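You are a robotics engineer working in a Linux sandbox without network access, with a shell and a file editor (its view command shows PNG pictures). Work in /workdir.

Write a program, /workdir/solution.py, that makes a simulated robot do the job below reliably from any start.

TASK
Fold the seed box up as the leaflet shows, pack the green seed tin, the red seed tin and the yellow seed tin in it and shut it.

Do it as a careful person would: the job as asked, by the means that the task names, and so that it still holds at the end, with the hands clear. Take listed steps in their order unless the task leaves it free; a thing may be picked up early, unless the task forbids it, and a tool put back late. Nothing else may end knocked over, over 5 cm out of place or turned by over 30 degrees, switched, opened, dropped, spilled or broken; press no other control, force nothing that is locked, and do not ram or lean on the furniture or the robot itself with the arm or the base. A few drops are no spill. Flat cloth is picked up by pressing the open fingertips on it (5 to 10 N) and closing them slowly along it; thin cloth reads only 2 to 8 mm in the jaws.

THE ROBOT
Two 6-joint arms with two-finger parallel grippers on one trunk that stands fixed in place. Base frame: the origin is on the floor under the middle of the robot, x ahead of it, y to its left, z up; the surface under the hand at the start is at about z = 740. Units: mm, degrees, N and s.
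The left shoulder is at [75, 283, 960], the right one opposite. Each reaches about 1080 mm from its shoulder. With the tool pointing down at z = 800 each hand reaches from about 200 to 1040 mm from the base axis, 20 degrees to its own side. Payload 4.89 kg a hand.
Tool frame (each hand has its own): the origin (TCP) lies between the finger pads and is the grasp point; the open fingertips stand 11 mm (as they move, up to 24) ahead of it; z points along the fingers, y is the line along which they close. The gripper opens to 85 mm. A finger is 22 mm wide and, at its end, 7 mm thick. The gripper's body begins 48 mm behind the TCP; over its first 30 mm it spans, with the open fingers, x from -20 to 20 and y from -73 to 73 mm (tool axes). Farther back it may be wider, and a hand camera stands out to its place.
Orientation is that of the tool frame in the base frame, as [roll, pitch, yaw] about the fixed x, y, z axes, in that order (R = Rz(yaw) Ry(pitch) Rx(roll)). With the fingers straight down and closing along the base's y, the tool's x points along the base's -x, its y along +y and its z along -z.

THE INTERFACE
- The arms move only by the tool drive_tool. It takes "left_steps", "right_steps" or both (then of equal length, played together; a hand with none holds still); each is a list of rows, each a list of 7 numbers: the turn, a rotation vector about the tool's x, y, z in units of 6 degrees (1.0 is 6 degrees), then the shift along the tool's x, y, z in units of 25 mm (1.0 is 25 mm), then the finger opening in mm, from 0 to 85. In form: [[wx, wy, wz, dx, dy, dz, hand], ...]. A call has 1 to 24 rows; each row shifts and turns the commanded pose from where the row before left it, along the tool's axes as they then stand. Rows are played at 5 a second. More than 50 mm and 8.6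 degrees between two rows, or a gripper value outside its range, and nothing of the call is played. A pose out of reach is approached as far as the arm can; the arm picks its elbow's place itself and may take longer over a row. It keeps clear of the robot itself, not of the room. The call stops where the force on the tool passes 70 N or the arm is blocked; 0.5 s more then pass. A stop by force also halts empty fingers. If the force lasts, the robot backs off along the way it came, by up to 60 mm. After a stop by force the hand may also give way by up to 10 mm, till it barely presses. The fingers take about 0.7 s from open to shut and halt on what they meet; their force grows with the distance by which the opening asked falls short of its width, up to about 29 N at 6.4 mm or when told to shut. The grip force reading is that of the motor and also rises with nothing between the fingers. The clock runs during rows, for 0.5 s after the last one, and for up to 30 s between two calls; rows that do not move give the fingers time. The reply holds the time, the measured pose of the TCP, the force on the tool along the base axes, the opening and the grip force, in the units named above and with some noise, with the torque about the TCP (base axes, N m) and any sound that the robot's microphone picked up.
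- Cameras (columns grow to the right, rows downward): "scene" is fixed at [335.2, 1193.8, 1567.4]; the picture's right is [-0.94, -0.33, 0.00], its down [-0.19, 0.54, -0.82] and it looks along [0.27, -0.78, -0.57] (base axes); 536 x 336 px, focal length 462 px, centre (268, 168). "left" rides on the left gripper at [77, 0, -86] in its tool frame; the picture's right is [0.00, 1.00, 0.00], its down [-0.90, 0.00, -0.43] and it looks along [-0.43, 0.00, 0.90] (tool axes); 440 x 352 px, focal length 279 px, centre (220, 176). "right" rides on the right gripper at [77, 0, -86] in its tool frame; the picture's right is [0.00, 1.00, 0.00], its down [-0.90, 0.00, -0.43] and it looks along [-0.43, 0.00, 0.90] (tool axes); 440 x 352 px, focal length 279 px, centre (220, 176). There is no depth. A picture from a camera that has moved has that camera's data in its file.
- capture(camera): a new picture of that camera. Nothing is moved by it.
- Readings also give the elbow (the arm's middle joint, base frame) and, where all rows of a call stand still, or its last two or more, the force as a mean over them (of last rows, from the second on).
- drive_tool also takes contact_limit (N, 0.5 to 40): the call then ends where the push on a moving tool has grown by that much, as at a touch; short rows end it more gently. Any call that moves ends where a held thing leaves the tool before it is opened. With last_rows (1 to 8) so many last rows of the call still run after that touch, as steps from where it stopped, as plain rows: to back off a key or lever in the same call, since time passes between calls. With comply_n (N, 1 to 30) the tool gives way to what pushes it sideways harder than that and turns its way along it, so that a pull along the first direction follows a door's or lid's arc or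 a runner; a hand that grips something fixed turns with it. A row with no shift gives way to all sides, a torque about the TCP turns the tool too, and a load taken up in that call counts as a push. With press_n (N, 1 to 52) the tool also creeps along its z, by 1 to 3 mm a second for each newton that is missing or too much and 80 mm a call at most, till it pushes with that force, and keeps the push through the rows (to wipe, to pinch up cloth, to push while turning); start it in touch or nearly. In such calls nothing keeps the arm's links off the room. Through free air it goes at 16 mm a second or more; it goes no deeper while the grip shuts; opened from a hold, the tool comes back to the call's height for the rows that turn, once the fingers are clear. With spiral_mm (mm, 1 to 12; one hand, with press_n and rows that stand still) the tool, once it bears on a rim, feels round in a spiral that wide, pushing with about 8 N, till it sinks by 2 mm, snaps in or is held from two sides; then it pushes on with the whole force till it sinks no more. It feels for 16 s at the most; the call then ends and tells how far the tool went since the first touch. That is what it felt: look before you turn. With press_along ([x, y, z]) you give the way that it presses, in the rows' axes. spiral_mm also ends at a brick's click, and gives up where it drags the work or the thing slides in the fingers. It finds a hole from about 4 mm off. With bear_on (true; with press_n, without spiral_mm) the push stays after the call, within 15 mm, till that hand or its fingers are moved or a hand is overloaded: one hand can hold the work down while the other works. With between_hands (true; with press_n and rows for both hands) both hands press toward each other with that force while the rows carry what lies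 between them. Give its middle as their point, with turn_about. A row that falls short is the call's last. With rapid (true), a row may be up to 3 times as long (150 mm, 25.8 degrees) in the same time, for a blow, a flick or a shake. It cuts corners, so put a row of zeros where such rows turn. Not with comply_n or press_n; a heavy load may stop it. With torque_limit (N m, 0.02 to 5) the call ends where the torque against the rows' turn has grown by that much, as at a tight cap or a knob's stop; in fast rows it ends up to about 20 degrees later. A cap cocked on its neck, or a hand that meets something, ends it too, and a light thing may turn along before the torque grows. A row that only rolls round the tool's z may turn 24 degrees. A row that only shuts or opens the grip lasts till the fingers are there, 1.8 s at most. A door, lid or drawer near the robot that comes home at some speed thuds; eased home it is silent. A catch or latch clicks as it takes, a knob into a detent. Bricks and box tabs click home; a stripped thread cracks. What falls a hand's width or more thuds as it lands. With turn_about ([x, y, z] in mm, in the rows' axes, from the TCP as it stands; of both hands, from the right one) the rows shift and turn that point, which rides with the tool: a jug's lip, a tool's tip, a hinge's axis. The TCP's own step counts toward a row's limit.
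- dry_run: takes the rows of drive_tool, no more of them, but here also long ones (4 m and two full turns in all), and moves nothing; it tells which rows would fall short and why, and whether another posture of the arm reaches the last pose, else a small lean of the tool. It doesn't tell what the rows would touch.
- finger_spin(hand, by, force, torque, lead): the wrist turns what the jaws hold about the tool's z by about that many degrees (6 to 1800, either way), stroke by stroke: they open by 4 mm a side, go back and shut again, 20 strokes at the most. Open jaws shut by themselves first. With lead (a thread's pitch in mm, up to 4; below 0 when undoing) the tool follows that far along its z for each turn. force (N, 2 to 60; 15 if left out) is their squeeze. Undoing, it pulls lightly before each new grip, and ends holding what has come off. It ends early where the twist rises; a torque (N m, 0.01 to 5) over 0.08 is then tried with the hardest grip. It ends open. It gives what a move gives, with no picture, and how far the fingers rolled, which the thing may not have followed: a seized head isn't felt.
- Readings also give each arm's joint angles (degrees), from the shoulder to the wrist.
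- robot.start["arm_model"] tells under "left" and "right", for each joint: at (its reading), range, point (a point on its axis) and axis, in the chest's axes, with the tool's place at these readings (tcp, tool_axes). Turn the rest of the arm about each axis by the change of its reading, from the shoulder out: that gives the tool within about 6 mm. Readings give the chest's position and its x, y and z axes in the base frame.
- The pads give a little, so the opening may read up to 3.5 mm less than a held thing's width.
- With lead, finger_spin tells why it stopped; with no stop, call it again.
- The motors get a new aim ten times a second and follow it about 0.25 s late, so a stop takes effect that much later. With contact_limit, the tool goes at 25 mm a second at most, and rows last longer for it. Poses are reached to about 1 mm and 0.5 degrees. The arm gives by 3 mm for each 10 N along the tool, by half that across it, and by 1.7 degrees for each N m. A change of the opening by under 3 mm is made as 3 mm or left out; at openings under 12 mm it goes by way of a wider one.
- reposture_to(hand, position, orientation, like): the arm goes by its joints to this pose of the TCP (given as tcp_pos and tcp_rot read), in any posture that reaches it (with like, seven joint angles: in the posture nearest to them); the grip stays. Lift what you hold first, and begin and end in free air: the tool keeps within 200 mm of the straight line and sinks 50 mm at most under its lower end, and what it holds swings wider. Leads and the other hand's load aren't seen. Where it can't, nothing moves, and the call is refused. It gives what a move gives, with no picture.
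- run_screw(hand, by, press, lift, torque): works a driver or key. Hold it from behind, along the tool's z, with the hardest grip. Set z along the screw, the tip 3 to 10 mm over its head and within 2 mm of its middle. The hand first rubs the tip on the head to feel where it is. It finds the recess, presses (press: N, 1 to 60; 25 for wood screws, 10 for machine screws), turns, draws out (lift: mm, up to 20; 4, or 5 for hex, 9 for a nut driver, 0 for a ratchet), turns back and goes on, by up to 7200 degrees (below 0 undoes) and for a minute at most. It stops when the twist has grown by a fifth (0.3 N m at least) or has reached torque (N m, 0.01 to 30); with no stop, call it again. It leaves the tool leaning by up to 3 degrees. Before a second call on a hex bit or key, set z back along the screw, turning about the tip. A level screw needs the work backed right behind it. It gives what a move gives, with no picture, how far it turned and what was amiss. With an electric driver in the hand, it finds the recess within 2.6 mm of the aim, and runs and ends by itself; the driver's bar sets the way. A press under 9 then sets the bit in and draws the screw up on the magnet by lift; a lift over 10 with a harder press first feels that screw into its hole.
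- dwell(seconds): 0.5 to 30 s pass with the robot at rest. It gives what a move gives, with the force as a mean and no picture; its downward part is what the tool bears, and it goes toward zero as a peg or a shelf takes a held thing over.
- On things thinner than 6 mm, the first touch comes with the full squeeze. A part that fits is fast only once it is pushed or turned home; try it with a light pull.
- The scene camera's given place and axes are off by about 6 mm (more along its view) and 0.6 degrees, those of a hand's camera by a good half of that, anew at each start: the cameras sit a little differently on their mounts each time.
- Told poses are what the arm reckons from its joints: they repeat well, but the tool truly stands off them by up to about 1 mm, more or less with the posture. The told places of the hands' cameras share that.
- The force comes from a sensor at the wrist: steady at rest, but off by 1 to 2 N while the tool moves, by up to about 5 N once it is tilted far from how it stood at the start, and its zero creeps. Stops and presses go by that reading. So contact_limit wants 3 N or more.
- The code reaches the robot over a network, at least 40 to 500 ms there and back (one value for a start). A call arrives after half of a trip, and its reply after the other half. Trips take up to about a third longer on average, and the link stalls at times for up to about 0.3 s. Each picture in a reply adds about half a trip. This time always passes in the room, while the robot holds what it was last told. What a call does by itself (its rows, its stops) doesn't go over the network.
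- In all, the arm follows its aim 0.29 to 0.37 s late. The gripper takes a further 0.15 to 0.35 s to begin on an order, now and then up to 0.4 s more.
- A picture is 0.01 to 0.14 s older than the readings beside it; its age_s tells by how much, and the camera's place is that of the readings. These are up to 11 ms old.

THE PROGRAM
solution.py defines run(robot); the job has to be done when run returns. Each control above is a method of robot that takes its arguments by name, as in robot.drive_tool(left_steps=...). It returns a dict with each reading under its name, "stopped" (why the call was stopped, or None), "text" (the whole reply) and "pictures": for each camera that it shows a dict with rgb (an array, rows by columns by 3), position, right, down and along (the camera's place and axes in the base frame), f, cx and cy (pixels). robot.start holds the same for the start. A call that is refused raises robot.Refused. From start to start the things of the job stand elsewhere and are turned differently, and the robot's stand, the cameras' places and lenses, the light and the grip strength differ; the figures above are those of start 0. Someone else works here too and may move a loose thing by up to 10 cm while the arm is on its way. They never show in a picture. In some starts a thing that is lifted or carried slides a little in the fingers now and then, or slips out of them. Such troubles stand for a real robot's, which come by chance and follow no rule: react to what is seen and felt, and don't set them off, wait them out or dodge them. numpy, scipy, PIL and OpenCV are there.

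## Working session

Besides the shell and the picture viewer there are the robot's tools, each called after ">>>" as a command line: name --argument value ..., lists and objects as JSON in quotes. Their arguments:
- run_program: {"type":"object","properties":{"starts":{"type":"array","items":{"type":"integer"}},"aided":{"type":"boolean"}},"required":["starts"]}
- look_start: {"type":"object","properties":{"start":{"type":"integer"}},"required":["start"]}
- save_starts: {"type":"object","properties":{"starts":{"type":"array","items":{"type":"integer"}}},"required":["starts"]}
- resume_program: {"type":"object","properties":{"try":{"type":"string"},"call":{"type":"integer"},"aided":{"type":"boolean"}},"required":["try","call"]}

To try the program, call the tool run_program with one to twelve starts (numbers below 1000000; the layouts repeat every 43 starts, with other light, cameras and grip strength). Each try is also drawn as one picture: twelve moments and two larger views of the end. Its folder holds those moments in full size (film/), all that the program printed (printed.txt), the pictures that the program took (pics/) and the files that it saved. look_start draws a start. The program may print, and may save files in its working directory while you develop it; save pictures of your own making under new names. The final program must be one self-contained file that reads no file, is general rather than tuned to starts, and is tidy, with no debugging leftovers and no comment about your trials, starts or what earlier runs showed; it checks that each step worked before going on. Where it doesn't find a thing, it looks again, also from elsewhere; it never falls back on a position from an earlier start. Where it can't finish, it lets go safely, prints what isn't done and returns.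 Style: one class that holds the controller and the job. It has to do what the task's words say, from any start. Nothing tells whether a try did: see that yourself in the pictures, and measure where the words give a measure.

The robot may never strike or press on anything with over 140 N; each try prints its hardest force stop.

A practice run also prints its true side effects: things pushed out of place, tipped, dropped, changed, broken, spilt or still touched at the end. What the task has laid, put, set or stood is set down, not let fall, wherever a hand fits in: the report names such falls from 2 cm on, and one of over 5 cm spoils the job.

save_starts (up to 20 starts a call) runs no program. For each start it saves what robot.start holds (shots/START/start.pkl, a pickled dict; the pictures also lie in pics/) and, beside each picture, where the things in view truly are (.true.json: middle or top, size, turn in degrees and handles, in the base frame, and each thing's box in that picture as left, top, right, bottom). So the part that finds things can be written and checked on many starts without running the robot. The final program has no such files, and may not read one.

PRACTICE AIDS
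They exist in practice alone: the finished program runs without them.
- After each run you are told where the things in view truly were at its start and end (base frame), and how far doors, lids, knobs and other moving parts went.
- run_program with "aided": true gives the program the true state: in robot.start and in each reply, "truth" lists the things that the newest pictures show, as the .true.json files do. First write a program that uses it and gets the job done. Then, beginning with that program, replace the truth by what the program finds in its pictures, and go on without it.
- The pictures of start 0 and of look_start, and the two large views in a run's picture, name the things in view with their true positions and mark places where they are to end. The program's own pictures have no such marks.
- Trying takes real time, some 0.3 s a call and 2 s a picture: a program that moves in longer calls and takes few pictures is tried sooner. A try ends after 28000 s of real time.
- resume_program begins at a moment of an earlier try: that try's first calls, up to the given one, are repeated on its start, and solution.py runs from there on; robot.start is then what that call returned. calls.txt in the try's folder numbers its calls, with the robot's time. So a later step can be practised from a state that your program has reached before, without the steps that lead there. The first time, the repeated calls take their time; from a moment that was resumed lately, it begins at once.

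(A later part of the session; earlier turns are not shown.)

View /workdir/tmp/packed_061.png

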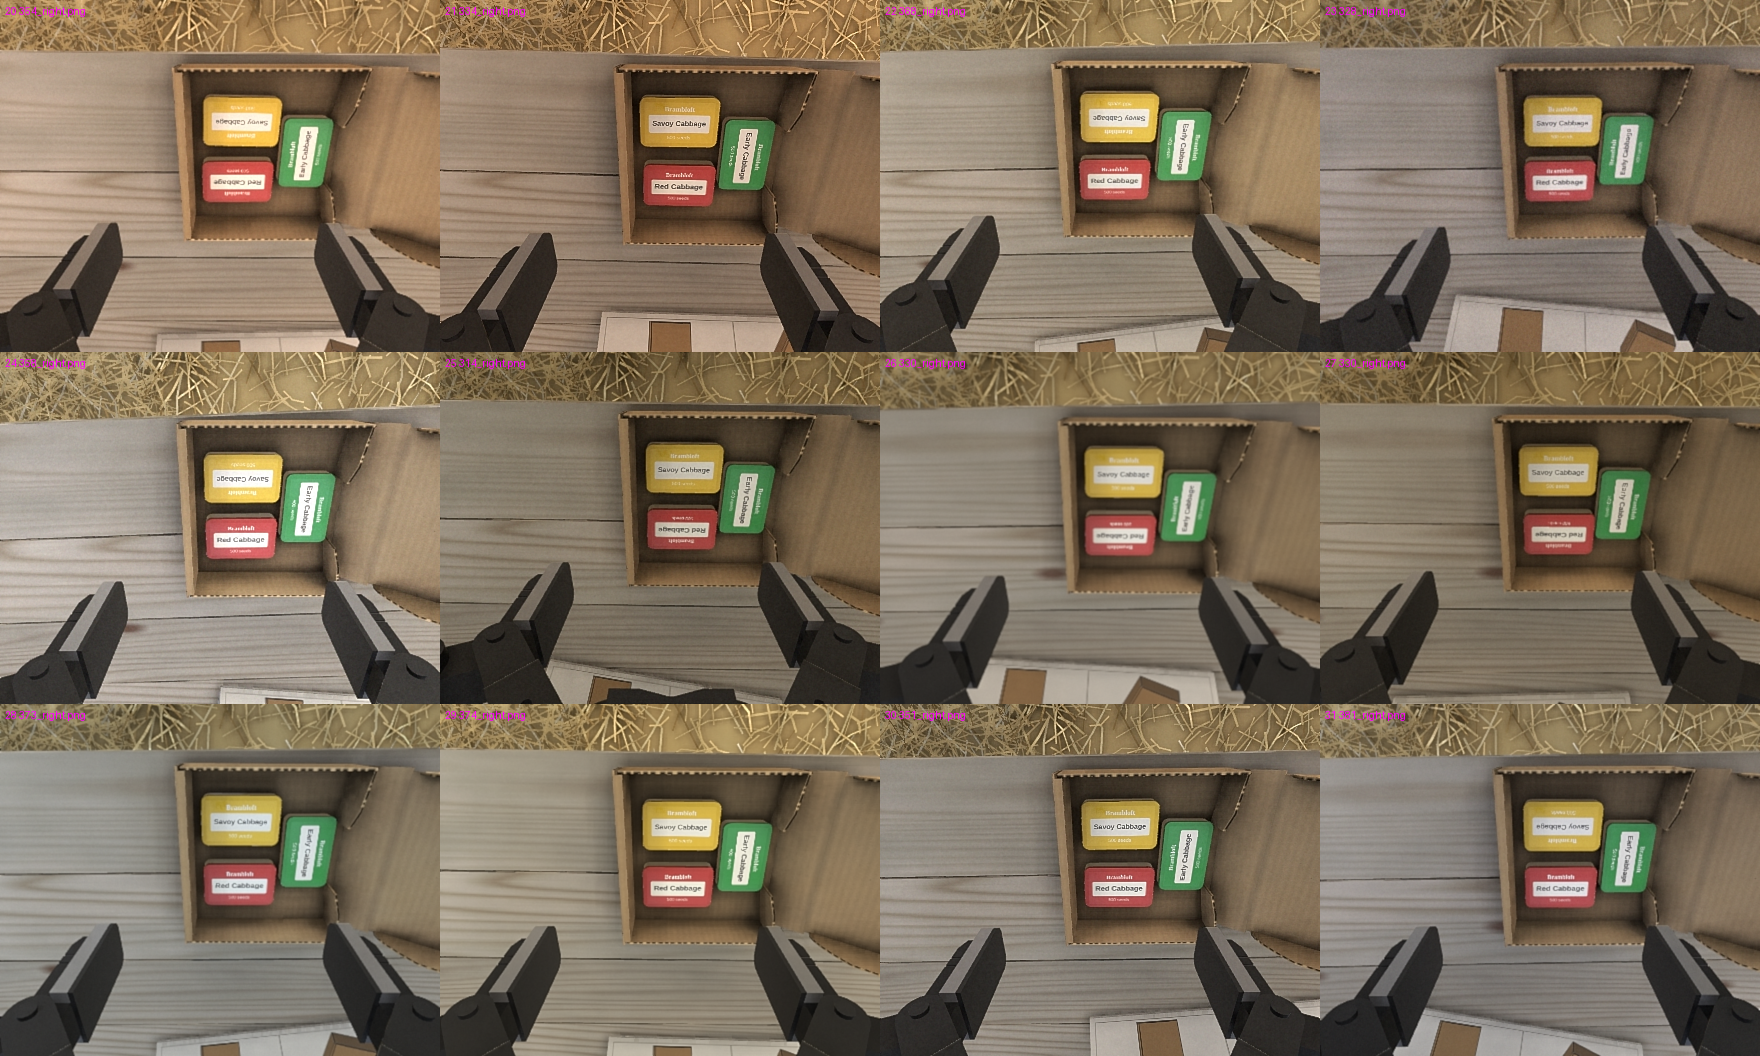

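View /workdir/runs/061_start31/film.png

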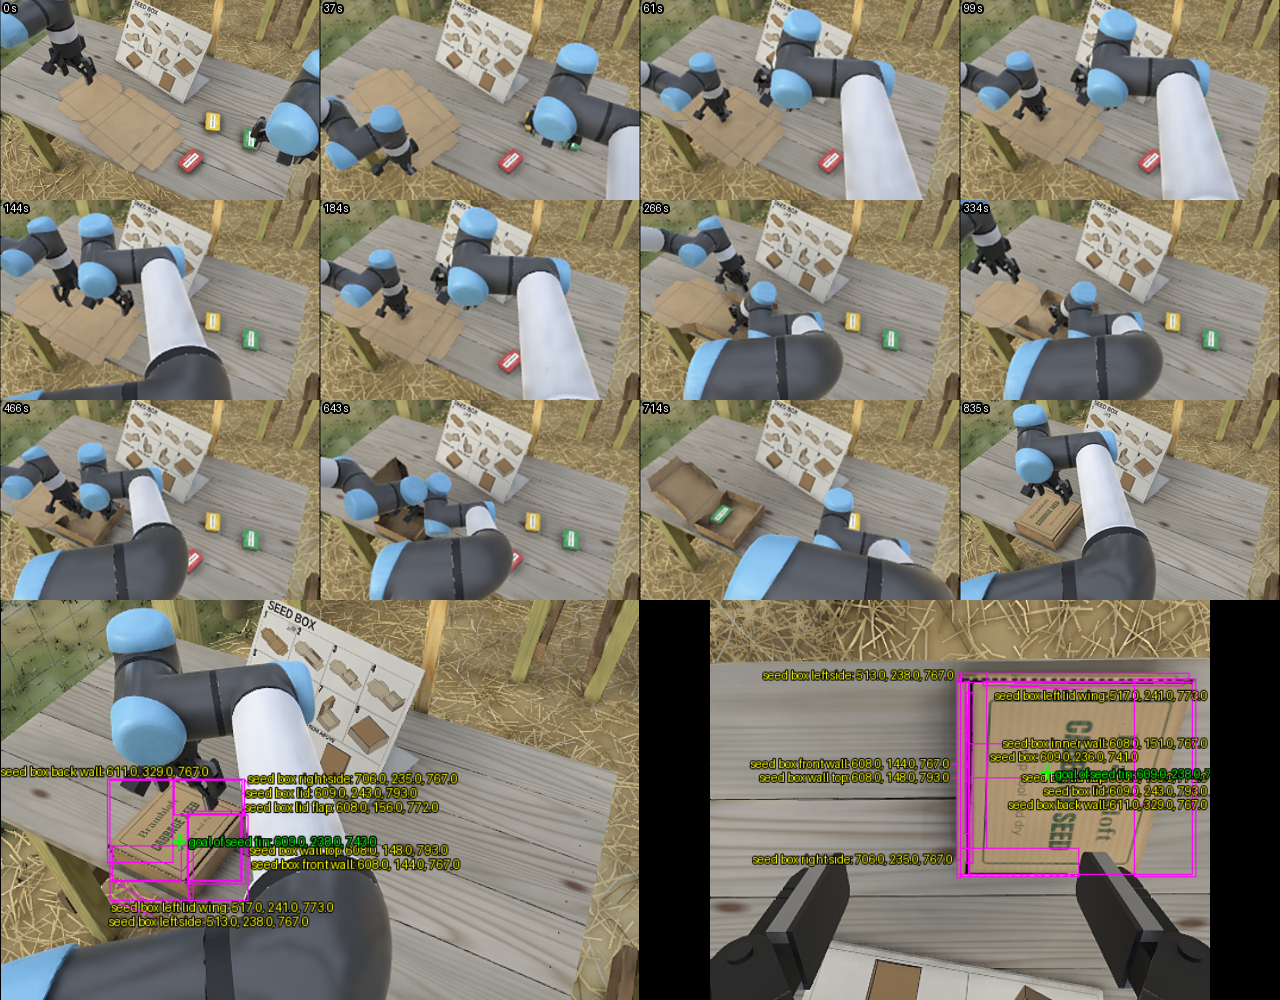

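```bash
cd /workdir && cmp solution.py runs/061_start20/solution.py && echo same
```

```text
same
```

>>> run_program --starts '[32,33,34,35,36,37,38,39,40,41,42]' --aided false

```text
start 32: the program ran to its end; ended at 685 s after 316 calls; force stops 0; side effects: none; picture: runs/062_start32/film.png
truly, at the start (base frame, mm): seed box middle [691.0, 76.0, 741.0], turned -4.0 degrees; seed tin middle [747.0, -198.0, 749.0], turned -174.0 degrees; seed box inside top [691.0, 78.0, 743.0], turned -4.0 degrees; seed tin middle [696.0, -295.0, 749.0], turned 133.0 degrees; seed tin middle [883.0, -263.0, 749.0], turned -147.0 degrees; seed box left back ear middle [577.0, 201.0, 741.0], turned to 0.0 degrees (shut 90.0, open 0.0); seed box left side middle [569.0, 85.0, 741.0], turned to 0.0 degrees (shut 90.0, open 0.0); seed box back wall middle [699.0, 193.0, 741.0], turned to -0.0 degrees (shut 90.0, open 0.0); seed box left lid wing middle [596.0, 316.0, 741.0], turned to 0.0 degrees (shut 90.0, open 0.0); seed box left front ear middle [560.0, -32.0, 741.0], turned to -0.0 degrees (shut 90.0, open 0.0); seed box lid middle [707.0, 305.0, 741.0], turned to 0.0 degrees (shut 90.0, open 0.0); seed box front wall middle [682.0, -41.0, 741.0], turned to -0.0 degrees (shut 90.0, open 0.0); seed box wall top middle [680.0, -70.0, 741.0], turned to -0.0 degrees (shut 90.0, open 0.0); seed box inner wall middle [678.0, -98.0, 741.0], turned to -0.0 degrees (shut 90.0, open 0.0); seed box right back ear middle [821.0, 184.0, 741.0], turned to 0.0 degrees (shut 90.0, open 0.0); seed box right side middle [812.0, 67.0, 741.0], turned to 0.0 degrees (shut 90.0, open 0.0)
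truly, at the end (base frame, mm): seed box middle [659.0, 191.0, 741.0], turned -2.0 degrees; seed box inside top [659.0, 193.0, 743.0], turned -2.0 degrees; seed box wall top middle [656.0, 103.0, 793.0], turned to 89.5 degrees (shut 90.0, open 0.0); seed box lid flap middle [656.0, 111.0, 770.0], turned to 86.9 degrees (shut 90.0, open 0.0); seed box lid middle [659.0, 198.0, 792.0], turned to 92.9 degrees (shut 90.0, open 0.0); seed box inner wall middle [656.0, 107.0, 767.0], turned to 89.7 degrees (shut 90.0, open 0.0); seed box front wall middle [656.0, 100.0, 767.0], turned to 89.4 degrees (shut 90.0, open 0.0); seed box left lid wing middle [567.0, 199.0, 772.0], turned to 90.0 degrees (shut 90.0, open 0.0); seed box left side middle [563.0, 195.0, 767.0], turned to 90.1 degrees (shut 90.0, open 0.0); seed box right lid wing middle [750.0, 192.0, 772.0], turned to 93.7 degrees (shut 90.0, open 0.0); seed box right side middle [756.0, 188.0, 767.0], turned to 90.2 degrees (shut 90.0, open 0.0); seed box left back ear middle [595.0, 282.0, 767.0], turned to 89.6 degrees (shut 90.0, open 0.0); seed box back wall middle [663.0, 284.0, 767.0], turned to 87.6 degrees (shut 90.0, open 0.0); seed box right back ear middle [730.0, 277.0, 767.0], turned to 89.5 degrees (shut 90.0, open 0.0)
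truly, parts that move: seed box left back ear turns from 90 (shut) to 0 (open) degrees: 0 at the start, -75.9 to 172.1 on the way, 89.6 at the end; seed box left side turns from 90 (shut) to 0 (open) degrees: 0 at the start, -0.2 to 160.3 on the way, 90.1 at the end; seed box back wall turns from 90 (shut) to 0 (open) degrees: -0 at the start, -0 to 90.8 on the way, 87.6 at the end; seed box left lid wing turns from 90 (shut) to 0 (open) degrees: 0 at the start, -0.2 to 169.3 on the way, 90 at the end; seed box left front ear turns from 90 (shut) to 0 (open) degrees: -0 at the start, -76.6 to 163.3 on the way, 89.6 at the end; seed box lid turns from 90 (shut) to 0 (open) degrees: 0 at the start, -2.5 to 92.9 on the way, 92.9 at the end; seed box front wall turns from 90 (shut) to 0 (open) degrees: -0 at the start, -0 to 90.5 on the way, 89.4 at the end; seed box wall top turns from 90 (shut) to 0 (open) degrees: -0 at the start, -0 to 98.1 on the way, 89.5 at the end
The box is folded, packed and shut.

start 33: the program ran to its end; ended at 673 s after 300 calls; force stops 0; side effects: none; picture: runs/062_start33/film.png
truly, at the start (base frame, mm): seed box middle [691.0, 153.0, 741.0], turned 15.0 degrees; seed tin middle [606.0, -102.0, 749.0], turned 105.0 degrees; seed box inside top [691.0, 154.0, 743.0], turned 15.0 degrees; seed tin middle [724.0, -278.0, 749.0], turned 119.0 degrees; seed tin middle [757.0, -116.0, 749.0], turned -57.0 degrees; seed box back wall middle [661.0, 266.0, 741.0], turned to -0.0 degrees (shut 90.0, open 0.0); seed box lid middle [632.0, 374.0, 741.0], turned to 0.0 degrees (shut 90.0, open 0.0); seed box right back ear middle [779.0, 297.0, 741.0], turned to 0.0 degrees (shut 90.0, open 0.0); seed box right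 lid wing middle [739.0, 406.0, 741.0], turned to 0.0 degrees (shut 90.0, open 0.0); seed box left lid wing middle [523.0, 349.0, 741.0], turned to 0.0 degrees (shut 90.0, open 0.0); seed box left back ear middle [543.0, 234.0, 741.0], turned to 0.0 degrees (shut 90.0, open 0.0); seed box lid flap middle [604.0, 478.0, 741.0], turned to 0.0 degrees (shut 90.0, open 0.0); seed box right side middle [809.0, 184.0, 741.0], turned to 0.0 degrees (shut 90.0, open 0.0); seed box inner wall middle [736.0, -16.0, 741.0], turned to -0.0 degrees (shut 90.0, open 0.0); seed box left side middle [573.0, 121.0, 741.0], turned to 0.0 degrees (shut 90.0, open 0.0); seed box wall top middle [729.0, 12.0, 741.0], turned to -0.0 degrees (shut 90.0, open 0.0)
truly, at the end (base frame, mm): seed box middle [608.0, 235.0, 741.0], turned 0.0 degrees; seed box inside top [608.0, 236.0, 743.0], turned 0.0 degrees; seed box wall top middle [607.0, 146.0, 793.0], turned to 87.9 degrees (shut 90.0, open 0.0); seed box lid flap middle [607.0, 154.0, 771.0], turned to 87.2 degrees (shut 90.0, open 0.0); seed box lid middle [608.0, 242.0, 793.0], turned to 92.4 degrees (shut 90.0, open 0.0); seed box inner wall middle [607.0, 150.0, 768.0], turned to 91.3 degrees (shut 90.0, open 0.0); seed box front wall middle [607.0, 143.0, 767.0], turned to 89.4 degrees (shut 90.0, open 0.0); seed box left lid wing middle [516.0, 239.0, 773.0], turned to 89.5 degrees (shut 90.0, open 0.0); seed box left side middle [512.0, 235.0, 767.0], turned to 90.1 degrees (shut 90.0, open 0.0); seed box right lid wing middle [699.0, 238.0, 773.0], turned to 93.0 degrees (shut 90.0, open 0.0); seed box right side middle [704.0, 234.0, 767.0], turned to 90.1 degrees (shut 90.0, open 0.0); seed box left back ear middle [541.0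, 324.0, 767.0], turned to 89.5 degrees (shut 90.0, open 0.0); seed box back wall middle [609.0, 327.0, 767.0], turned to 87.5 degrees (shut 90.0, open 0.0); seed box right back ear middle [677.0, 322.0, 767.0], turned to 89.5 degrees (shut 90.0, open 0.0)
truly, parts that move: seed box back wall turns from 90 (shut) to 0 (open) degrees: -0 at the start, -0 to 90.8 on the way, 87.5 at the end; seed box lid turns from 90 (shut) to 0 (open) degrees: 0 at the start, -5.3 to 92.4 on the way, 92.4 at the end; seed box right back ear turns from 90 (shut) to 0 (open) degrees: 0 at the start, -77.8 to 172 on the way, 89.5 at the end; seed box right lid wing turns from 90 (shut) to 0 (open) degrees: 0 at the start, 0 to 169.2 on the way, 93 at the end; seed box left lid wing turns from 90 (shut) to 0 (open) degrees: 0 at the start, -0.5 to 167.3 on the way, 89.5 at the end; seed box left back ear turns from 90 (shut) to 0 (open) degrees: 0 at the start, -76.5 to 172 on the way, 89.5 at the end; seed box lid flap turns from 90 (shut) to 0 (open) degrees: 0 at the start, 0 to 103.6 on the way, 87.2 at the end; seed box right side turns from 90 (shut) to 0 (open) degrees: 0 at the start, 0 to 160.7 on the way, 90.1 at the end
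The box is folded, packed and shut.

start 34: the program ran to its end; ended at 777 s after 330 calls; force stops 0; side effects: none; picture: runs/062_start34/film.png
truly, at the start (base frame, mm): seed box middle [723.0, 243.0, 741.0], turned -11.0 degrees; seed tin middle [643.0, -100.0, 749.0], turned 85.0 degrees; seed box inside top [724.0, 244.0, 743.0], turned -11.0 degrees; seed tin middle [812.0, -127.0, 749.0], turned -73.0 degrees; seed tin middle [951.0, -143.0, 749.0], turned -11.0 degrees; seed box left side middle [603.0, 266.0, 741.0], turned to 0.0 degrees (shut 90.0, open 0.0); seed box left back ear middle [625.0, 380.0, 741.0], turned to 0.0 degrees (shut 90.0, open 0.0); seed box back wall middle [745.0, 358.0, 741.0], turned to -0.0 degrees (shut 90.0, open 0.0); seed box left front ear middle [581.0, 150.0, 741.0], turned to -0.0 degrees (shut 90.0, open 0.0); seed box left lid wing middle [657.0, 492.0, 741.0], turned to 0.0 degrees (shut 90.0, open 0.0); seed box front wall middle [701.0, 128.0, 741.0], turned to -0.0 degrees (shut 90.0, open 0.0); seed box lid middle [766.0, 468.0, 741.0], turned to 0.0 degrees (shut 90.0, open 0.0); seed box wall top middle [696.0, 99.0, 741.0], turned to -0.0 degrees (shut 90.0, open 0.0); seed box right side middle [843.0, 220.0, 741.0], turned to 0.0 degrees (shut 90.0, open 0.0); seed box right back ear middle [865.0, 335.0, 741.0], turned to 0.0 degrees (shut 90.0, open 0.0); seed box inner wall middle [690.0, 71.0, 741.0], turned to -0.0 degrees (shut 90.0, open 0.0)
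truly, at the end (base frame, mm): seed box middle [660.0, 196.0, 741.0], turned -1.0 degrees; seed box inside top [660.0, 198.0, 743.0], turned -1.0 degrees; seed box wall top middle [658.0, 107.0, 793.0], turned to 88.9 degrees (shut 90.0, open 0.0); seed box lid flap middle [659.0, 116.0, 770.0], turned to 87.0 degrees (shut 90.0, open 0.0); seed box lid middle [660.0, 203.0, 792.0], turned to 92.7 degrees (shut 90.0, open 0.0); seed box inner wall middle [658.0, 111.0, 768.0], turned to 90.3 degrees (shut 90.0, open 0.0); seed box front wall middle [658.0, 104.0, 767.0], turned to 89.4 degrees (shut 90.0, open 0.0); seed box left lid wing middle [568.0, 201.0, 772.0], turned to 90.0 degrees (shut 90.0, open 0.0); seed box left side middle [563.0, 197.0, 767.0], turned to 90.2 degrees (shut 90.0, open 0.0); seed box right lid wing middle [750.0, 199.0, 772.0], turned to 95.1 degrees (shut 90.0, open 0.0); seed box right side middle [756.0, 195.0, 767.0], turned to 90.3 degrees (shut 90.0, open 0.0); seed box left back ear middle [593.0, 285.0, 767.0], turned to 90.0 degrees (shut 90.0, open 0.0); seed box back wall middle [661.0, 289.0, 767.0], turned to 87.6 degrees (shut 90.0, open 0.0); seed box right back ear middle [729.0, 283.0, 767.0], turned to 89.5 degrees (shut 90.0, open 0.0)
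truly, parts that move: seed box left side turns from 90 (shut) to 0 (open) degrees: 0 at the start, -0.4 to 160.5 on the way, 90.2 at the end; seed box left back ear turns from 90 (shut) to 0 (open) degrees: 0 at the start, -76.1 to 172.1 on the way, 90 at the end; seed box back wall turns from 90 (shut) to 0 (open) degrees: -0 at the start, -0 to 90.8 on the way, 87.6 at the end; seed box left front ear turns from 90 (shut) to 0 (open) degrees: -0 at the start, -77.2 to 165 on the way, 89.6 at the end; seed box left lid wing turns from 90 (shut) to 0 (open) degrees: 0 at the start, 0 to 167.9 on the way, 90 at the end; seed box front wall turns from 90 (shut) to 0 (open) degrees: -0 at the start, -0 to 90.5 on the way, 89.4 at the end; seed box lid turns from 90 (shut) to 0 (open) degrees: 0 at the start, -2.2 to 92.7 on the way, 92.7 at the end; seed box wall top turns from 90 (shut) to 0 (open) degrees: -0 at the start, -0 to 98.1 on the way, 88.9 at the end
The box is folded, packed and shut.

start 35: the program ran to its end; ended at 702 s after 352 calls; force stops 0; side effects: none; picture: runs/062_start35/film.png
truly, at the start (base frame, mm): seed box middle [750.0, 130.0, 741.0], turned -30.0 degrees; seed tin middle [836.0, -139.0, 749.0], turned -57.0 degrees; seed box inside top [751.0, 131.0, 743.0], turned -30.0 degrees; seed tin middle [727.0, -206.0, 749.0], turned -72.0 degrees; seed tin middle [911.0, -304.0, 749.0], turned -148.0 degrees; seed box left side middle [644.0, 191.0, 741.0], turned to 0.0 degrees (shut 90.0, open 0.0); seed box left front ear middle [585.0, 89.0, 741.0], turned to -0.0 degrees (shut 90.0, open 0.0); seed box left back ear middle [702.0, 292.0, 741.0], turned to 0.0 degrees (shut 90.0, open 0.0); seed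 box front wall middle [691.0, 28.0, 741.0], turned to -0.0 degrees (shut 90.0, open 0.0); seed box back wall middle [808.0, 231.0, 741.0], turned to -0.0 degrees (shut 90.0, open 0.0); seed box wall top middle [677.0, 3.0, 741.0], turned to -0.0 degrees (shut 90.0, open 0.0); seed box inner wall middle [663.0, -22.0, 741.0], turned to -0.0 degrees (shut 90.0, open 0.0); seed box left lid wing middle [769.0, 387.0, 741.0], turned to 0.0 degrees (shut 90.0, open 0.0); seed box right side middle [856.0, 69.0, 741.0], turned to 0.0 degrees (shut 90.0, open 0.0); seed box lid middle [864.0, 328.0, 741.0], turned to 0.0 degrees (shut 90.0, open 0.0); seed box right front ear middle [797.0, -33.0, 741.0], turned to -0.0 degrees (shut 90.0, open 0.0)
truly, at the end (base frame, mm): seed box middle [710.0, 141.0, 741.0], turned -1.0 degrees; seed box inside top [710.0, 143.0, 743.0], turned -1.0 degrees; seed box wall top middle [708.0, 53.0, 793.0], turned to 89.5 degrees (shut 90.0, open 0.0); seed box lid flap middle [708.0, 61.0, 770.0], turned to 86.9 degrees (shut 90.0, open 0.0); seed box lid middle [710.0, 148.0, 792.0], turned to 92.8 degrees (shut 90.0, open 0.0); seed box inner wall middle [708.0, 57.0, 767.0], turned to 89.7 degrees (shut 90.0, open 0.0); seed box front wall middle [708.0, 50.0, 767.0], turned to 89.4 degrees (shut 90.0, open 0.0); seed box left lid wing middle [618.0, 147.0, 772.0], turned to 89.4 degrees (shut 90.0, open 0.0); seed box left side middle [613.0, 143.0, 767.0], turned to 90.1 degrees (shut 90.0, open 0.0); seed box right lid wing middle [801.0, 143.0, 772.0], turned to 91.9 degrees (shut 90.0, open 0.0); seed box right side middle [806.0, 139.0, 767.0], turned to 90.3 degrees (shut 90.0, open 0.0); seed box left back ear middle [644.0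, 231.0, 767.0], turned to 89.5 degrees (shut 90.0, open 0.0); seed box back wall middle [712.0, 234.0, 767.0], turned to 87.5 degrees (shut 90.0, open 0.0); seed box right back ear middle [779.0, 228.0, 767.0], turned to 89.5 degrees (shut 90.0, open 0.0)
truly, parts that move: seed box left side turns from 90 (shut) to 0 (open) degrees: 0 at the start, -0.2 to 160.2 on the way, 90.1 at the end; seed box left front ear turns from 90 (shut) to 0 (open) degrees: -0 at the start, -76.1 to 162.7 on the way, 89.6 at the end; seed box left back ear turns from 90 (shut) to 0 (open) degrees: 0 at the start, -74.8 to 172 on the way, 89.5 at the end; seed box front wall turns from 90 (shut) to 0 (open) degrees: -0 at the start, -0 to 90.5 on the way, 89.4 at the end; seed box back wall turns from 90 (shut) to 0 (open) degrees: -0 at the start, -0 to 90.8 on the way, 87.5 at the end; seed box wall top turns from 90 (shut) to 0 (open) degrees: -0 at the start, -0 to 98.5 on the way, 89.5 at the end; seed box inner wall turns from 90 (shut) to 0 (open) degrees: -0 at the start, -1.6 to 108.6 on the way, 89.7 at the end; seed box left lid wing turns from 90 (shut) to 0 (open) degrees: 0 at the start, -0.2 to 166.9 on the way, 89.4 at the end
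The box is folded, packed and shut.

start 36: the program ran to its end; ended at 670 s after 325 calls; force stops 0; side effects: none; picture: runs/062_start36/film.png
truly, at the start (base frame, mm): seed box middle [762.0, 209.0, 741.0], turned -9.0 degrees; seed tin middle [779.0, -67.0, 749.0], turned -16.0 degrees; seed box inside top [762.0, 210.0, 743.0], turned -9.0 degrees; seed tin middle [688.0, -217.0, 749.0], turned -150.0 degrees; seed tin middle [627.0, -109.0, 749.0], turned 73.0 degrees; seed box left side middle [641.0, 227.0, 741.0], turned to 0.0 degrees (shut 90.0, open 0.0); seed box left back ear middle [659.0, 342.0, 741.0], turned to 0.0 degrees (shut 90.0, open 0.0); seed box left front ear middle [624.0, 111.0, 741.0], turned to -0.0 degrees (shut 90.0, open 0.0); seed box back wall middle [779.0, 325.0, 741.0], turned to -0.0 degrees (shut 90.0, open 0.0); seed box front wall middle [745.0, 93.0, 741.0], turned to -0.0 degrees (shut 90.0, open 0.0); seed box left lid wing middle [686.0, 455.0, 741.0], turned to 0.0 degrees (shut 90.0, open 0.0); seed box wall top middle [740.0, 64.0, 741.0], turned to -0.0 degrees (shut 90.0, open 0.0); seed box inner wall middle [736.0, 36.0, 741.0], turned to -0.0 degrees (shut 90.0, open 0.0); seed box lid middle [796.0, 435.0, 741.0], turned to 0.0 degrees (shut 90.0, open 0.0); seed box right side middle [883.0, 191.0, 741.0], turned to 0.0 degrees (shut 90.0, open 0.0); seed box right back ear middle [900.0, 306.0, 741.0], turned to 0.0 degrees (shut 90.0, open 0.0)
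truly, at the end (base frame, mm): seed box middle [611.0, 229.0, 741.0], turned -1.0 degrees; seed box inside top [611.0, 231.0, 743.0], turned -1.0 degrees; seed box wall top middle [610.0, 141.0, 793.0], turned to 88.6 degrees (shut 90.0, open 0.0); seed box lid flap middle [610.0, 149.0, 771.0], turned to 87.1 degrees (shut 90.0, open 0.0); seed box lid middle [611.0, 236.0, 792.0], turned to 92.6 degrees (shut 90.0, open 0.0); seed box inner wall middle [610.0, 145.0, 768.0], turned to 90.6 degrees (shut 90.0, open 0.0); seed box front wall middle [610.0, 137.0, 767.0], turned to 89.4 degrees (shut 90.0, open 0.0); seed box left lid wing middle [519.0, 234.0, 772.0], turned to 89.9 degrees (shut 90.0, open 0.0); seed box left side middle [514.0, 230.0, 767.0], turned to 90.4 degrees (shut 90.0, open 0.0); seed box right lid wing middle [702.0, 232.0, 772.0], turned to 92.2 degrees (shut 90.0, open 0.0); seed box right side middle [707.0, 228.0, 767.0], turned to 90.3 degrees (shut 90.0, open 0.0); seed box left back ear middle [544.0, 318.0, 767.0], turned to 89.5 degrees (shut 90.0, open 0.0); seed box back wall middle [612.0, 322.0, 767.0], turned to 87.5 degrees (shut 90.0, open 0.0); seed box right back ear middle [679.0, 317.0, 767.0], turned to 89.5 degrees (shut 90.0, open 0.0)
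truly, parts that move: seed box left side turns from 90 (shut) to 0 (open) degrees: 0 at the start, -0.1 to 160.3 on the way, 90.4 at the end; seed box left back ear turns from 90 (shut) to 0 (open) degrees: 0 at the start, -76.1 to 172 on the way, 89.5 at the end; seed box left front ear turns from 90 (shut) to 0 (open) degrees: -0 at the start, -76.6 to 161.6 on the way, 89.6 at the end; seed box back wall turns from 90 (shut) to 0 (open) degrees: -0 at the start, -0 to 90.8 on the way, 87.5 at the end; seed box front wall turns from 90 (shut) to 0 (open) degrees: -0 at the start, -0 to 90.5 on the way, 89.4 at the end; seed box left lid wing turns from 90 (shut) to 0 (open) degrees: 0 at the start, 0 to 167.1 on the way, 89.9 at the end; seed box wall top turns from 90 (shut) to 0 (open) degrees: -0 at the start, -0 to 98.2 on the way, 88.6 at the end; seed box inner wall turns from 90 (shut) to 0 (open) degrees: -0 at the start, -1.6 to 109 on the way, 90.6 at the end
The box is folded, packed and shut.

start 37: the program ran to its end; ended at 694 s after 309 calls; force stops 0; side effects: none; picture: runs/062_start37/film.png
truly, at the start (base frame, mm): seed box middle [711.0, 215.0, 741.0], turned 29.0 degrees; seed tin middle [624.0, -94.0, 749.0], turned -111.0 degrees; seed box inside top [710.0, 217.0, 743.0], turned 29.0 degrees; seed tin middle [766.0, -72.0, 749.0], turned 130.0 degrees; seed tin middle [920.0, -82.0, 749.0], turned 124.0 degrees; seed box back wall middle [653.0, 317.0, 741.0], turned to -0.0 degrees (shut 90.0, open 0.0); seed box left back ear middle [547.0, 257.0, 741.0], turned to 0.0 degrees (shut 90.0, open 0.0); seed box left side middle [605.0, 155.0, 741.0], turned to 0.0 degrees (shut 90.0, open 0.0); seed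 box lid middle [598.0, 415.0, 741.0], turned to -0.0 degrees (shut 90.0, open 0.0); seed box right back ear middle [760.0, 377.0, 741.0], turned to 0.0 degrees (shut 90.0, open 0.0); seed box left lid wing middle [499.0, 363.0, 741.0], turned to 0.0 degrees (shut 90.0, open 0.0); seed box right side middle [817.0, 275.0, 741.0], turned to 0.0 degrees (shut 90.0, open 0.0); seed box front wall middle [769.0, 113.0, 741.0], turned to -0.0 degrees (shut 90.0, open 0.0); seed box right lid wing middle [694.0, 473.0, 741.0], turned to 0.0 degrees (shut 90.0, open 0.0); seed box left front ear middle [663.0, 53.0, 741.0], turned to -0.0 degrees (shut 90.0, open 0.0); seed box wall top middle [783.0, 88.0, 741.0], turned to -0.0 degrees (shut 90.0, open 0.0)
truly, at the end (base frame, mm): seed box middle [609.0, 242.0, 741.0], turned 1.0 degrees; seed box wall top middle [610.0, 153.0, 793.0], turned to 90.1 degrees (shut 90.0, open 0.0); seed box lid flap middle [610.0, 161.0, 770.0], turned to 86.9 degrees (shut 90.0, open 0.0); seed box lid middle [609.0, 249.0, 792.0], turned to 92.8 degrees (shut 90.0, open 0.0); seed box inner wall middle [610.0, 157.0, 767.0], turned to 89.1 degrees (shut 90.0, open 0.0); seed box front wall middle [610.0, 150.0, 767.0], turned to 89.4 degrees (shut 90.0, open 0.0); seed box left lid wing middle [516.0, 244.0, 772.0], turned to 88.9 degrees (shut 90.0, open 0.0); seed box left side middle [512.0, 240.0, 767.0], turned to 90.1 degrees (shut 90.0, open 0.0); seed box right lid wing middle [700.0, 247.0, 772.0], turned to 93.1 degrees (shut 90.0, open 0.0); seed box right side middle [705.0, 243.0, 767.0], turned to 90.2 degrees (shut 90.0, open 0.0); seed box left back ear middle [539.0, 329.0, 767.0], turned to 89.5 degrees (shut 90.0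, open 0.0); seed box back wall middle [607.0, 334.0, 767.0], turned to 87.5 degrees (shut 90.0, open 0.0); seed box right back ear middle [675.0, 331.0, 767.0], turned to 89.5 degrees (shut 90.0, open 0.0)
truly, parts that move: seed box back wall turns from 90 (shut) to 0 (open) degrees: -0 at the start, -0 to 90.8 on the way, 87.5 at the end; seed box left back ear turns from 90 (shut) to 0 (open) degrees: 0 at the start, -76.1 to 172 on the way, 89.5 at the end; seed box left side turns from 90 (shut) to 0 (open) degrees: 0 at the start, -0.2 to 160.2 on the way, 90.1 at the end; seed box lid turns from 90 (shut) to 0 (open) degrees: -0 at the start, -4.9 to 92.8 on the way, 92.8 at the end; seed box right back ear turns from 90 (shut) to 0 (open) degrees: 0 at the start, -77.6 to 172 on the way, 89.5 at the end; seed box left lid wing turns from 90 (shut) to 0 (open) degrees: 0 at the start, -0.2 to 167.5 on the way, 88.9 at the end; seed box right side turns from 90 (shut) to 0 (open) degrees: 0 at the start, 0 to 160.7 on the way, 90.2 at the end; seed box front wall turns from 90 (shut) to 0 (open) degrees: -0 at the start, -0 to 90.5 on the way, 89.4 at the end
The box is folded, packed and shut.

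start 38: the program ran to its end; ended at 804 s after 319 calls; force stops 0; side effects: none; picture: runs/062_start38/film.png
truly, at the start (base frame, mm): seed box middle [654.0, 292.0, 741.0], turned 0.0 degrees; seed tin middle [703.0, 25.0, 749.0], turned 31.0 degrees; seed box inside top [654.0, 294.0, 743.0], turned 0.0 degrees; seed tin middle [909.0, -24.0, 749.0], turned -1.0 degrees; seed tin middle [831.0, -183.0, 749.0], turned -9.0 degrees; seed box left side middle [532.0, 293.0, 741.0], turned to 0.0 degrees (shut 90.0, open 0.0); seed box back wall middle [654.0, 410.0, 741.0], turned to -0.0 degrees (shut 90.0, open 0.0); seed box left back ear middle [533.0, 410.0, 741.0], turned to 0.0 degrees (shut 90.0, open 0.0); seed box front wall middle [653.0, 175.0, 741.0], turned to -0.0 degrees (shut 90.0, open 0.0); seed box left front ear middle [531.0, 176.0, 741.0], turned to -0.0 degrees (shut 90.0, open 0.0); seed box right side middle [776.0, 292.0, 741.0], turned to 0.0 degrees (shut 90.0, open 0.0); seed box right back ear middle [776.0, 409.0, 741.0], turned to 0.0 degrees (shut 90.0, open 0.0); seed box wall top middle [653.0, 146.0, 741.0], turned to -0.0 degrees (shut 90.0, open 0.0); seed box lid middle [655.0, 522.0, 741.0], turned to 0.0 degrees (shut 90.0, open 0.0); seed box left lid wing middle [543.0, 526.0, 741.0], turned to 0.0 degrees (shut 90.0, open 0.0); seed box inner wall middle [653.0, 118.0, 741.0], turned to -0.0 degrees (shut 90.0, open 0.0)
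truly, at the end (base frame, mm): seed box middle [610.0, 238.0, 741.0], turned -2.0 degrees; seed box inside top [610.0, 240.0, 743.0], turned -2.0 degrees; seed box wall top middle [607.0, 150.0, 793.0], turned to 86.6 degrees (shut 90.0, open 0.0); seed box lid flap middle [608.0, 158.0, 771.0], turned to 87.0 degrees (shut 90.0, open 0.0); seed box lid middle [610.0, 246.0, 792.0], turned to 92.7 degrees (shut 90.0, open 0.0); seed box inner wall middle [607.0, 154.0, 768.0], turned to 92.6 degrees (shut 90.0, open 0.0); seed box front wall middle [607.0, 147.0, 767.0], turned to 89.4 degrees (shut 90.0, open 0.0); seed box left lid wing middle [518.0, 245.0, 772.0], turned to 88.9 degrees (shut 90.0, open 0.0); seed box left side middle [513.0, 241.0, 767.0], turned to 90.1 degrees (shut 90.0, open 0.0); seed box right lid wing middle [700.0, 240.0, 772.0], turned to 95.4 degrees (shut 90.0, open 0.0); seed box right side middle [706.0, 236.0, 767.0], turned to 90.2 degrees (shut 90.0, open 0.0); seed box left back ear middle [545.0, 329.0, 767.0], turned to 89.6 degrees (shut 90.0, open 0.0); seed box back wall middle [612.0, 331.0, 767.0], turned to 87.5 degrees (shut 90.0, open 0.0); seed box right back ear middle [680.0, 325.0, 767.0], turned to 89.5 degrees (shut 90.0, open 0.0); leaflet middle [973.0, 259.0, 873.0], turned -97.0 degrees
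truly, parts that move: seed box left side turns from 90 (shut) to 0 (open) degrees: 0 at the start, -0.2 to 160.3 on the way, 90.1 at the end; seed box back wall turns from 90 (shut) to 0 (open) degrees: -0 at the start, -0 to 90.8 on the way, 87.5 at the end; seed box left back ear turns from 90 (shut) to 0 (open) degrees: 0 at the start, -76.3 to 172.1 on the way, 89.6 at the end; seed box front wall turns from 90 (shut) to 0 (open) degrees: -0 at the start, -0 to 90.5 on the way, 89.4 at the end; seed box left front ear turns from 90 (shut) to 0 (open) degrees: -0 at the start, -76.3 to 161.3 on the way, 89.6 at the end; seed box right side turns from 90 (shut) to 0 (open) degrees: 0 at the start, 0 to 160.7 on the way, 90.2 at the end; seed box right back ear turns from 90 (shut) to 0 (open) degrees: 0 at the start, -77.8 to 172 on the way, 89.5 at the end; seed box wall top turns from 90 (shut) to 0 (open) degrees: -0 at the start, -0 to 98.1 on the way, 86.6 at the end
The box is folded, packed and shut.

start 39: the program ran to its end; ended at 56 s after 39 calls; force stops 0; side effects: none; picture: runs/062_start39/film.png
truly, at the start (base frame, mm): seed box middle [706.0, 259.0, 741.0], turned 169.0 degrees; seed tin middle [656.0, -170.0, 749.0], turned -167.0 degrees; seed box inside top [706.0, 257.0, 743.0], turned 169.0 degrees; seed tin middle [796.0, -215.0, 749.0], turned 179.0 degrees; seed tin middle [1010.0, -29.0, 749.0], turned 27.0 degrees; seed box right side middle [586.0, 281.0, 741.0], turned to 0.0 degrees (shut 90.0, open 0.0); seed box right back ear middle [565.0, 166.0, 741.0], turned to 0.0 degrees (shut 90.0, open 0.0); seed box right front ear middle [608.0, 397.0, 741.0], turned to -0.0 degrees (shut 90.0, open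 0.0); seed box back wall middle [684.0, 143.0, 741.0], turned to -0.0 degrees (shut 90.0, open 0.0); seed box front wall middle [728.0, 374.0, 741.0], turned to -0.0 degrees (shut 90.0, open 0.0); seed box right lid wing middle [553.0, 51.0, 741.0], turned to 0.0 degrees (shut 90.0, open 0.0); seed box lid flap middle [644.0, -72.0, 741.0], turned to 0.0 degrees (shut 90.0, open 0.0); seed box wall top middle [733.0, 402.0, 741.0], turned to -0.0 degrees (shut 90.0, open 0.0); seed box inner wall middle [738.0, 430.0, 741.0], turned to -0.0 degrees (shut 90.0, open 0.0); seed box lid middle [664.0, 33.0, 741.0], turned to 0.0 degrees (shut 90.0, open 0.0); seed box left side middle [826.0, 236.0, 741.0], turned to 0.0 degrees (shut 90.0, open 0.0)
truly, at the end (base frame, mm): seed box middle [662.0, 258.0, 741.0], turned 170.0 degrees; seed tin middle [656.0, -170.0, 749.0], turned -167.0 degrees; seed box inside top [662.0, 257.0, 743.0], turned 170.0 degrees; seed tin middle [796.0, -215.0, 749.0], turned 179.0 degrees; seed tin middle [1010.0, -29.0, 749.0], turned 27.0 degrees; seed box back wall middle [643.0, 143.0, 741.0], turned to -0.0 degrees (shut 90.0, open 0.0); seed box right side middle [542.0, 278.0, 742.0], turned to 0.2 degrees (shut 90.0, open 0.0); seed box left side middle [783.0, 238.0, 742.0], turned to 0.3 degrees (shut 90.0, open 0.0); seed box right back ear middle [523.0, 163.0, 742.0], turned to 0.2 degrees (shut 90.0, open 0.0); seed box left back ear middle [763.0, 123.0, 742.0], turned to 0.3 degrees (shut 90.0, open 0.0); seed box front wall middle [682.0, 374.0, 741.0], turned to -0.0 degrees (shut 90.0, open 0.0); seed box wall top middle [687.0, 402.0, 742.0], turned to 0.0 degrees (shut 90.0, open 0.0); seed box right front ear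 middle [561.0, 394.0, 742.0], turned to -0.0 degrees (shut 90.0, open 0.0); seed box lid middle [624.0, 32.0, 741.0], turned to -0.0 degrees (shut 90.0, open 0.0); seed box left front ear middle [802.0, 354.0, 742.0], turned to -0.0 degrees (shut 90.0, open 0.0); seed box inner wall middle [691.0, 430.0, 742.0], turned to 0.0 degrees (shut 90.0, open 0.0)
truly, parts that move: seed box right side turns from 90 (shut) to 0 (open) degrees: 0 at the start, 0 to 0.2 on the way, 0.2 at the end; seed box right back ear turns from 90 (shut) to 0 (open) degrees: 0 at the start, 0 to 0.2 on the way, 0.2 at the end; seed box right front ear turns from 90 (shut) to 0 (open) degrees: -0 at the start, -0 to -0 on the way, -0 at the end; seed box back wall turns from 90 (shut) to 0 (open) degrees: -0 at the start, -0 to 0.1 on the way, -0 at the end; seed box front wall turns from 90 (shut) to 0 (open) degrees: -0 at the start, -0 to -0 on the way, -0 at the end; seed box right lid wing turns from 90 (shut) to 0 (open) degrees: 0 at the start, 0 to 0 on the way, 0 at the end; seed box lid flap turns from 90 (shut) to 0 (open) degrees: 0 at the start, 0 to 0 on the way, 0 at the end; seed box wall top turns from 90 (shut) to 0 (open) degrees: -0 at the start, -0 to -0 on the way, 0 at the end
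Stopped: the cameras' views of the blank don't agree. Not done: setting the blank out, folding the sides, folding the ears, folding the front wall, raising the back wall, folding the lid's wings and flap, packing the tins, shutting the lid.

start 40: the program ran to its end; ended at 729 s after 330 calls; force stops 0; side effects: none; picture: runs/062_start40/film.png
truly, at the start (base frame, mm): seed box middle [666.0, 76.0, 741.0], turned 33.0 degrees; seed tin middle [545.0, -249.0, 749.0], turned -109.0 degrees; seed box inside top [665.0, 78.0, 743.0], turned 33.0 degrees; seed tin middle [841.0, -159.0, 749.0], turned 97.0 degrees; seed tin middle [846.0, -309.0, 749.0], turned -50.0 degrees; seed box right back ear middle [704.0, 241.0, 741.0], turned to 0.0 degrees (shut 90.0, open 0.0); seed box back wall middle [602.0, 174.0, 741.0], turned to -0.0 degrees (shut 90.0, open 0.0); seed box right side middle [768.0, 144.0, 741.0], turned to 0.0 degrees (shut 90.0, open 0.0); seed box right lid wing middle [632.0, 332.0, 741.0], turned to 0.0 degrees (shut 90.0, open 0.0); seed box lid middle [540.0, 268.0, 741.0], turned to -0.0 degrees (shut 90.0, open 0.0); seed box left back ear middle [500.0, 107.0, 741.0], turned to 0.0 degrees (shut 90.0, open 0.0); seed box right front ear middle [833.0, 45.0, 741.0], turned to -0.0 degrees (shut 90.0, open 0.0); seed box left lid wing middle [445.0, 209.0, 741.0], turned to 0.0 degrees (shut 90.0, open 0.0); seed box lid flap middle [481.0, 358.0, 741.0], turned to 0.0 degrees (shut 90.0, open 0.0); seed box left side middle [564.0, 9.0, 741.0], turned to 0.0 degrees (shut 90.0, open 0.0); seed box front wall middle [730.0, -22.0, 741.0], turned to -0.0 degrees (shut 90.0, open 0.0)
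truly, at the end (base frame, mm): seed box middle [610.0, 232.0, 741.0], turned 0.0 degrees; seed box inside top [610.0, 234.0, 743.0], turned 0.0 degrees; seed box wall top middle [609.0, 144.0, 793.0], turned to 88.0 degrees (shut 90.0, open 0.0); seed box lid flap middle [609.0, 152.0, 770.0], turned to 86.9 degrees (shut 90.0, open 0.0); seed box lid middle [610.0, 239.0, 792.0], turned to 92.8 degrees (shut 90.0, open 0.0); seed box inner wall middle [609.0, 148.0, 768.0], turned to 91.2 degrees (shut 90.0, open 0.0); seed box front wall middle [609.0, 140.0, 767.0], turned to 89.4 degrees (shut 90.0, open 0.0); seed box left lid wing middle [517.0, 237.0, 772.0], turned to 89.4 degrees (shut 90.0, open 0.0); seed box left side middle [513.0, 233.0, 767.0], turned to 90.5 degrees (shut 90.0, open 0.0); seed box right lid wing middle [700.0, 235.0, 772.0], turned to 93.8 degrees (shut 90.0, open 0.0); seed box right side middle [706.0, 231.0, 767.0], turned to 90.5 degrees (shut 90.0, open 0.0); seed box left back ear middle [543.0, 321.0, 767.0], turned to 89.7 degrees (shut 90.0, open 0.0); seed box back wall middle [610.0, 325.0, 767.0], turned to 87.5 degrees (shut 90.0, open 0.0); seed box right back ear middle [678.0, 320.0, 767.0], turned to 89.5 degrees (shut 90.0, open 0.0)
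truly, parts that move: seed box right back ear turns from 90 (shut) to 0 (open) degrees: 0 at the start, -77.8 to 172 on the way, 89.5 at the end; seed box back wall turns from 90 (shut) to 0 (open) degrees: -0 at the start, -0 to 90.8 on the way, 87.5 at the end; seed box right side turns from 90 (shut) to 0 (open) degrees: 0 at the start, 0 to 160.7 on the way, 90.5 at the end; seed box right lid wing turns from 90 (shut) to 0 (open) degrees: 0 at the start, 0 to 171.5 on the way, 93.8 at the end; seed box lid turns from 90 (shut) to 0 (open) degrees: -0 at the start, -5.1 to 92.8 on the way, 92.8 at the end; seed box left back ear turns from 90 (shut) to 0 (open) degrees: 0 at the start, -76.2 to 172 on the way, 89.7 at the end; seed box right front ear turns from 90 (shut) to 0 (open) degrees: -0 at the start, -77.8 to 159.2 on the way, 89.6 at the end; seed box left lid wing turns from 90 (shut) to 0 (open) degrees: 0 at the start, -0.2 to 166.6 on the way, 89.4 at the end
The box is folded, packed and shut.

start 41: the program ran to its end; ended at 679 s after 318 calls; force stops 0; side effects: none; picture: runs/062_start41/film.png
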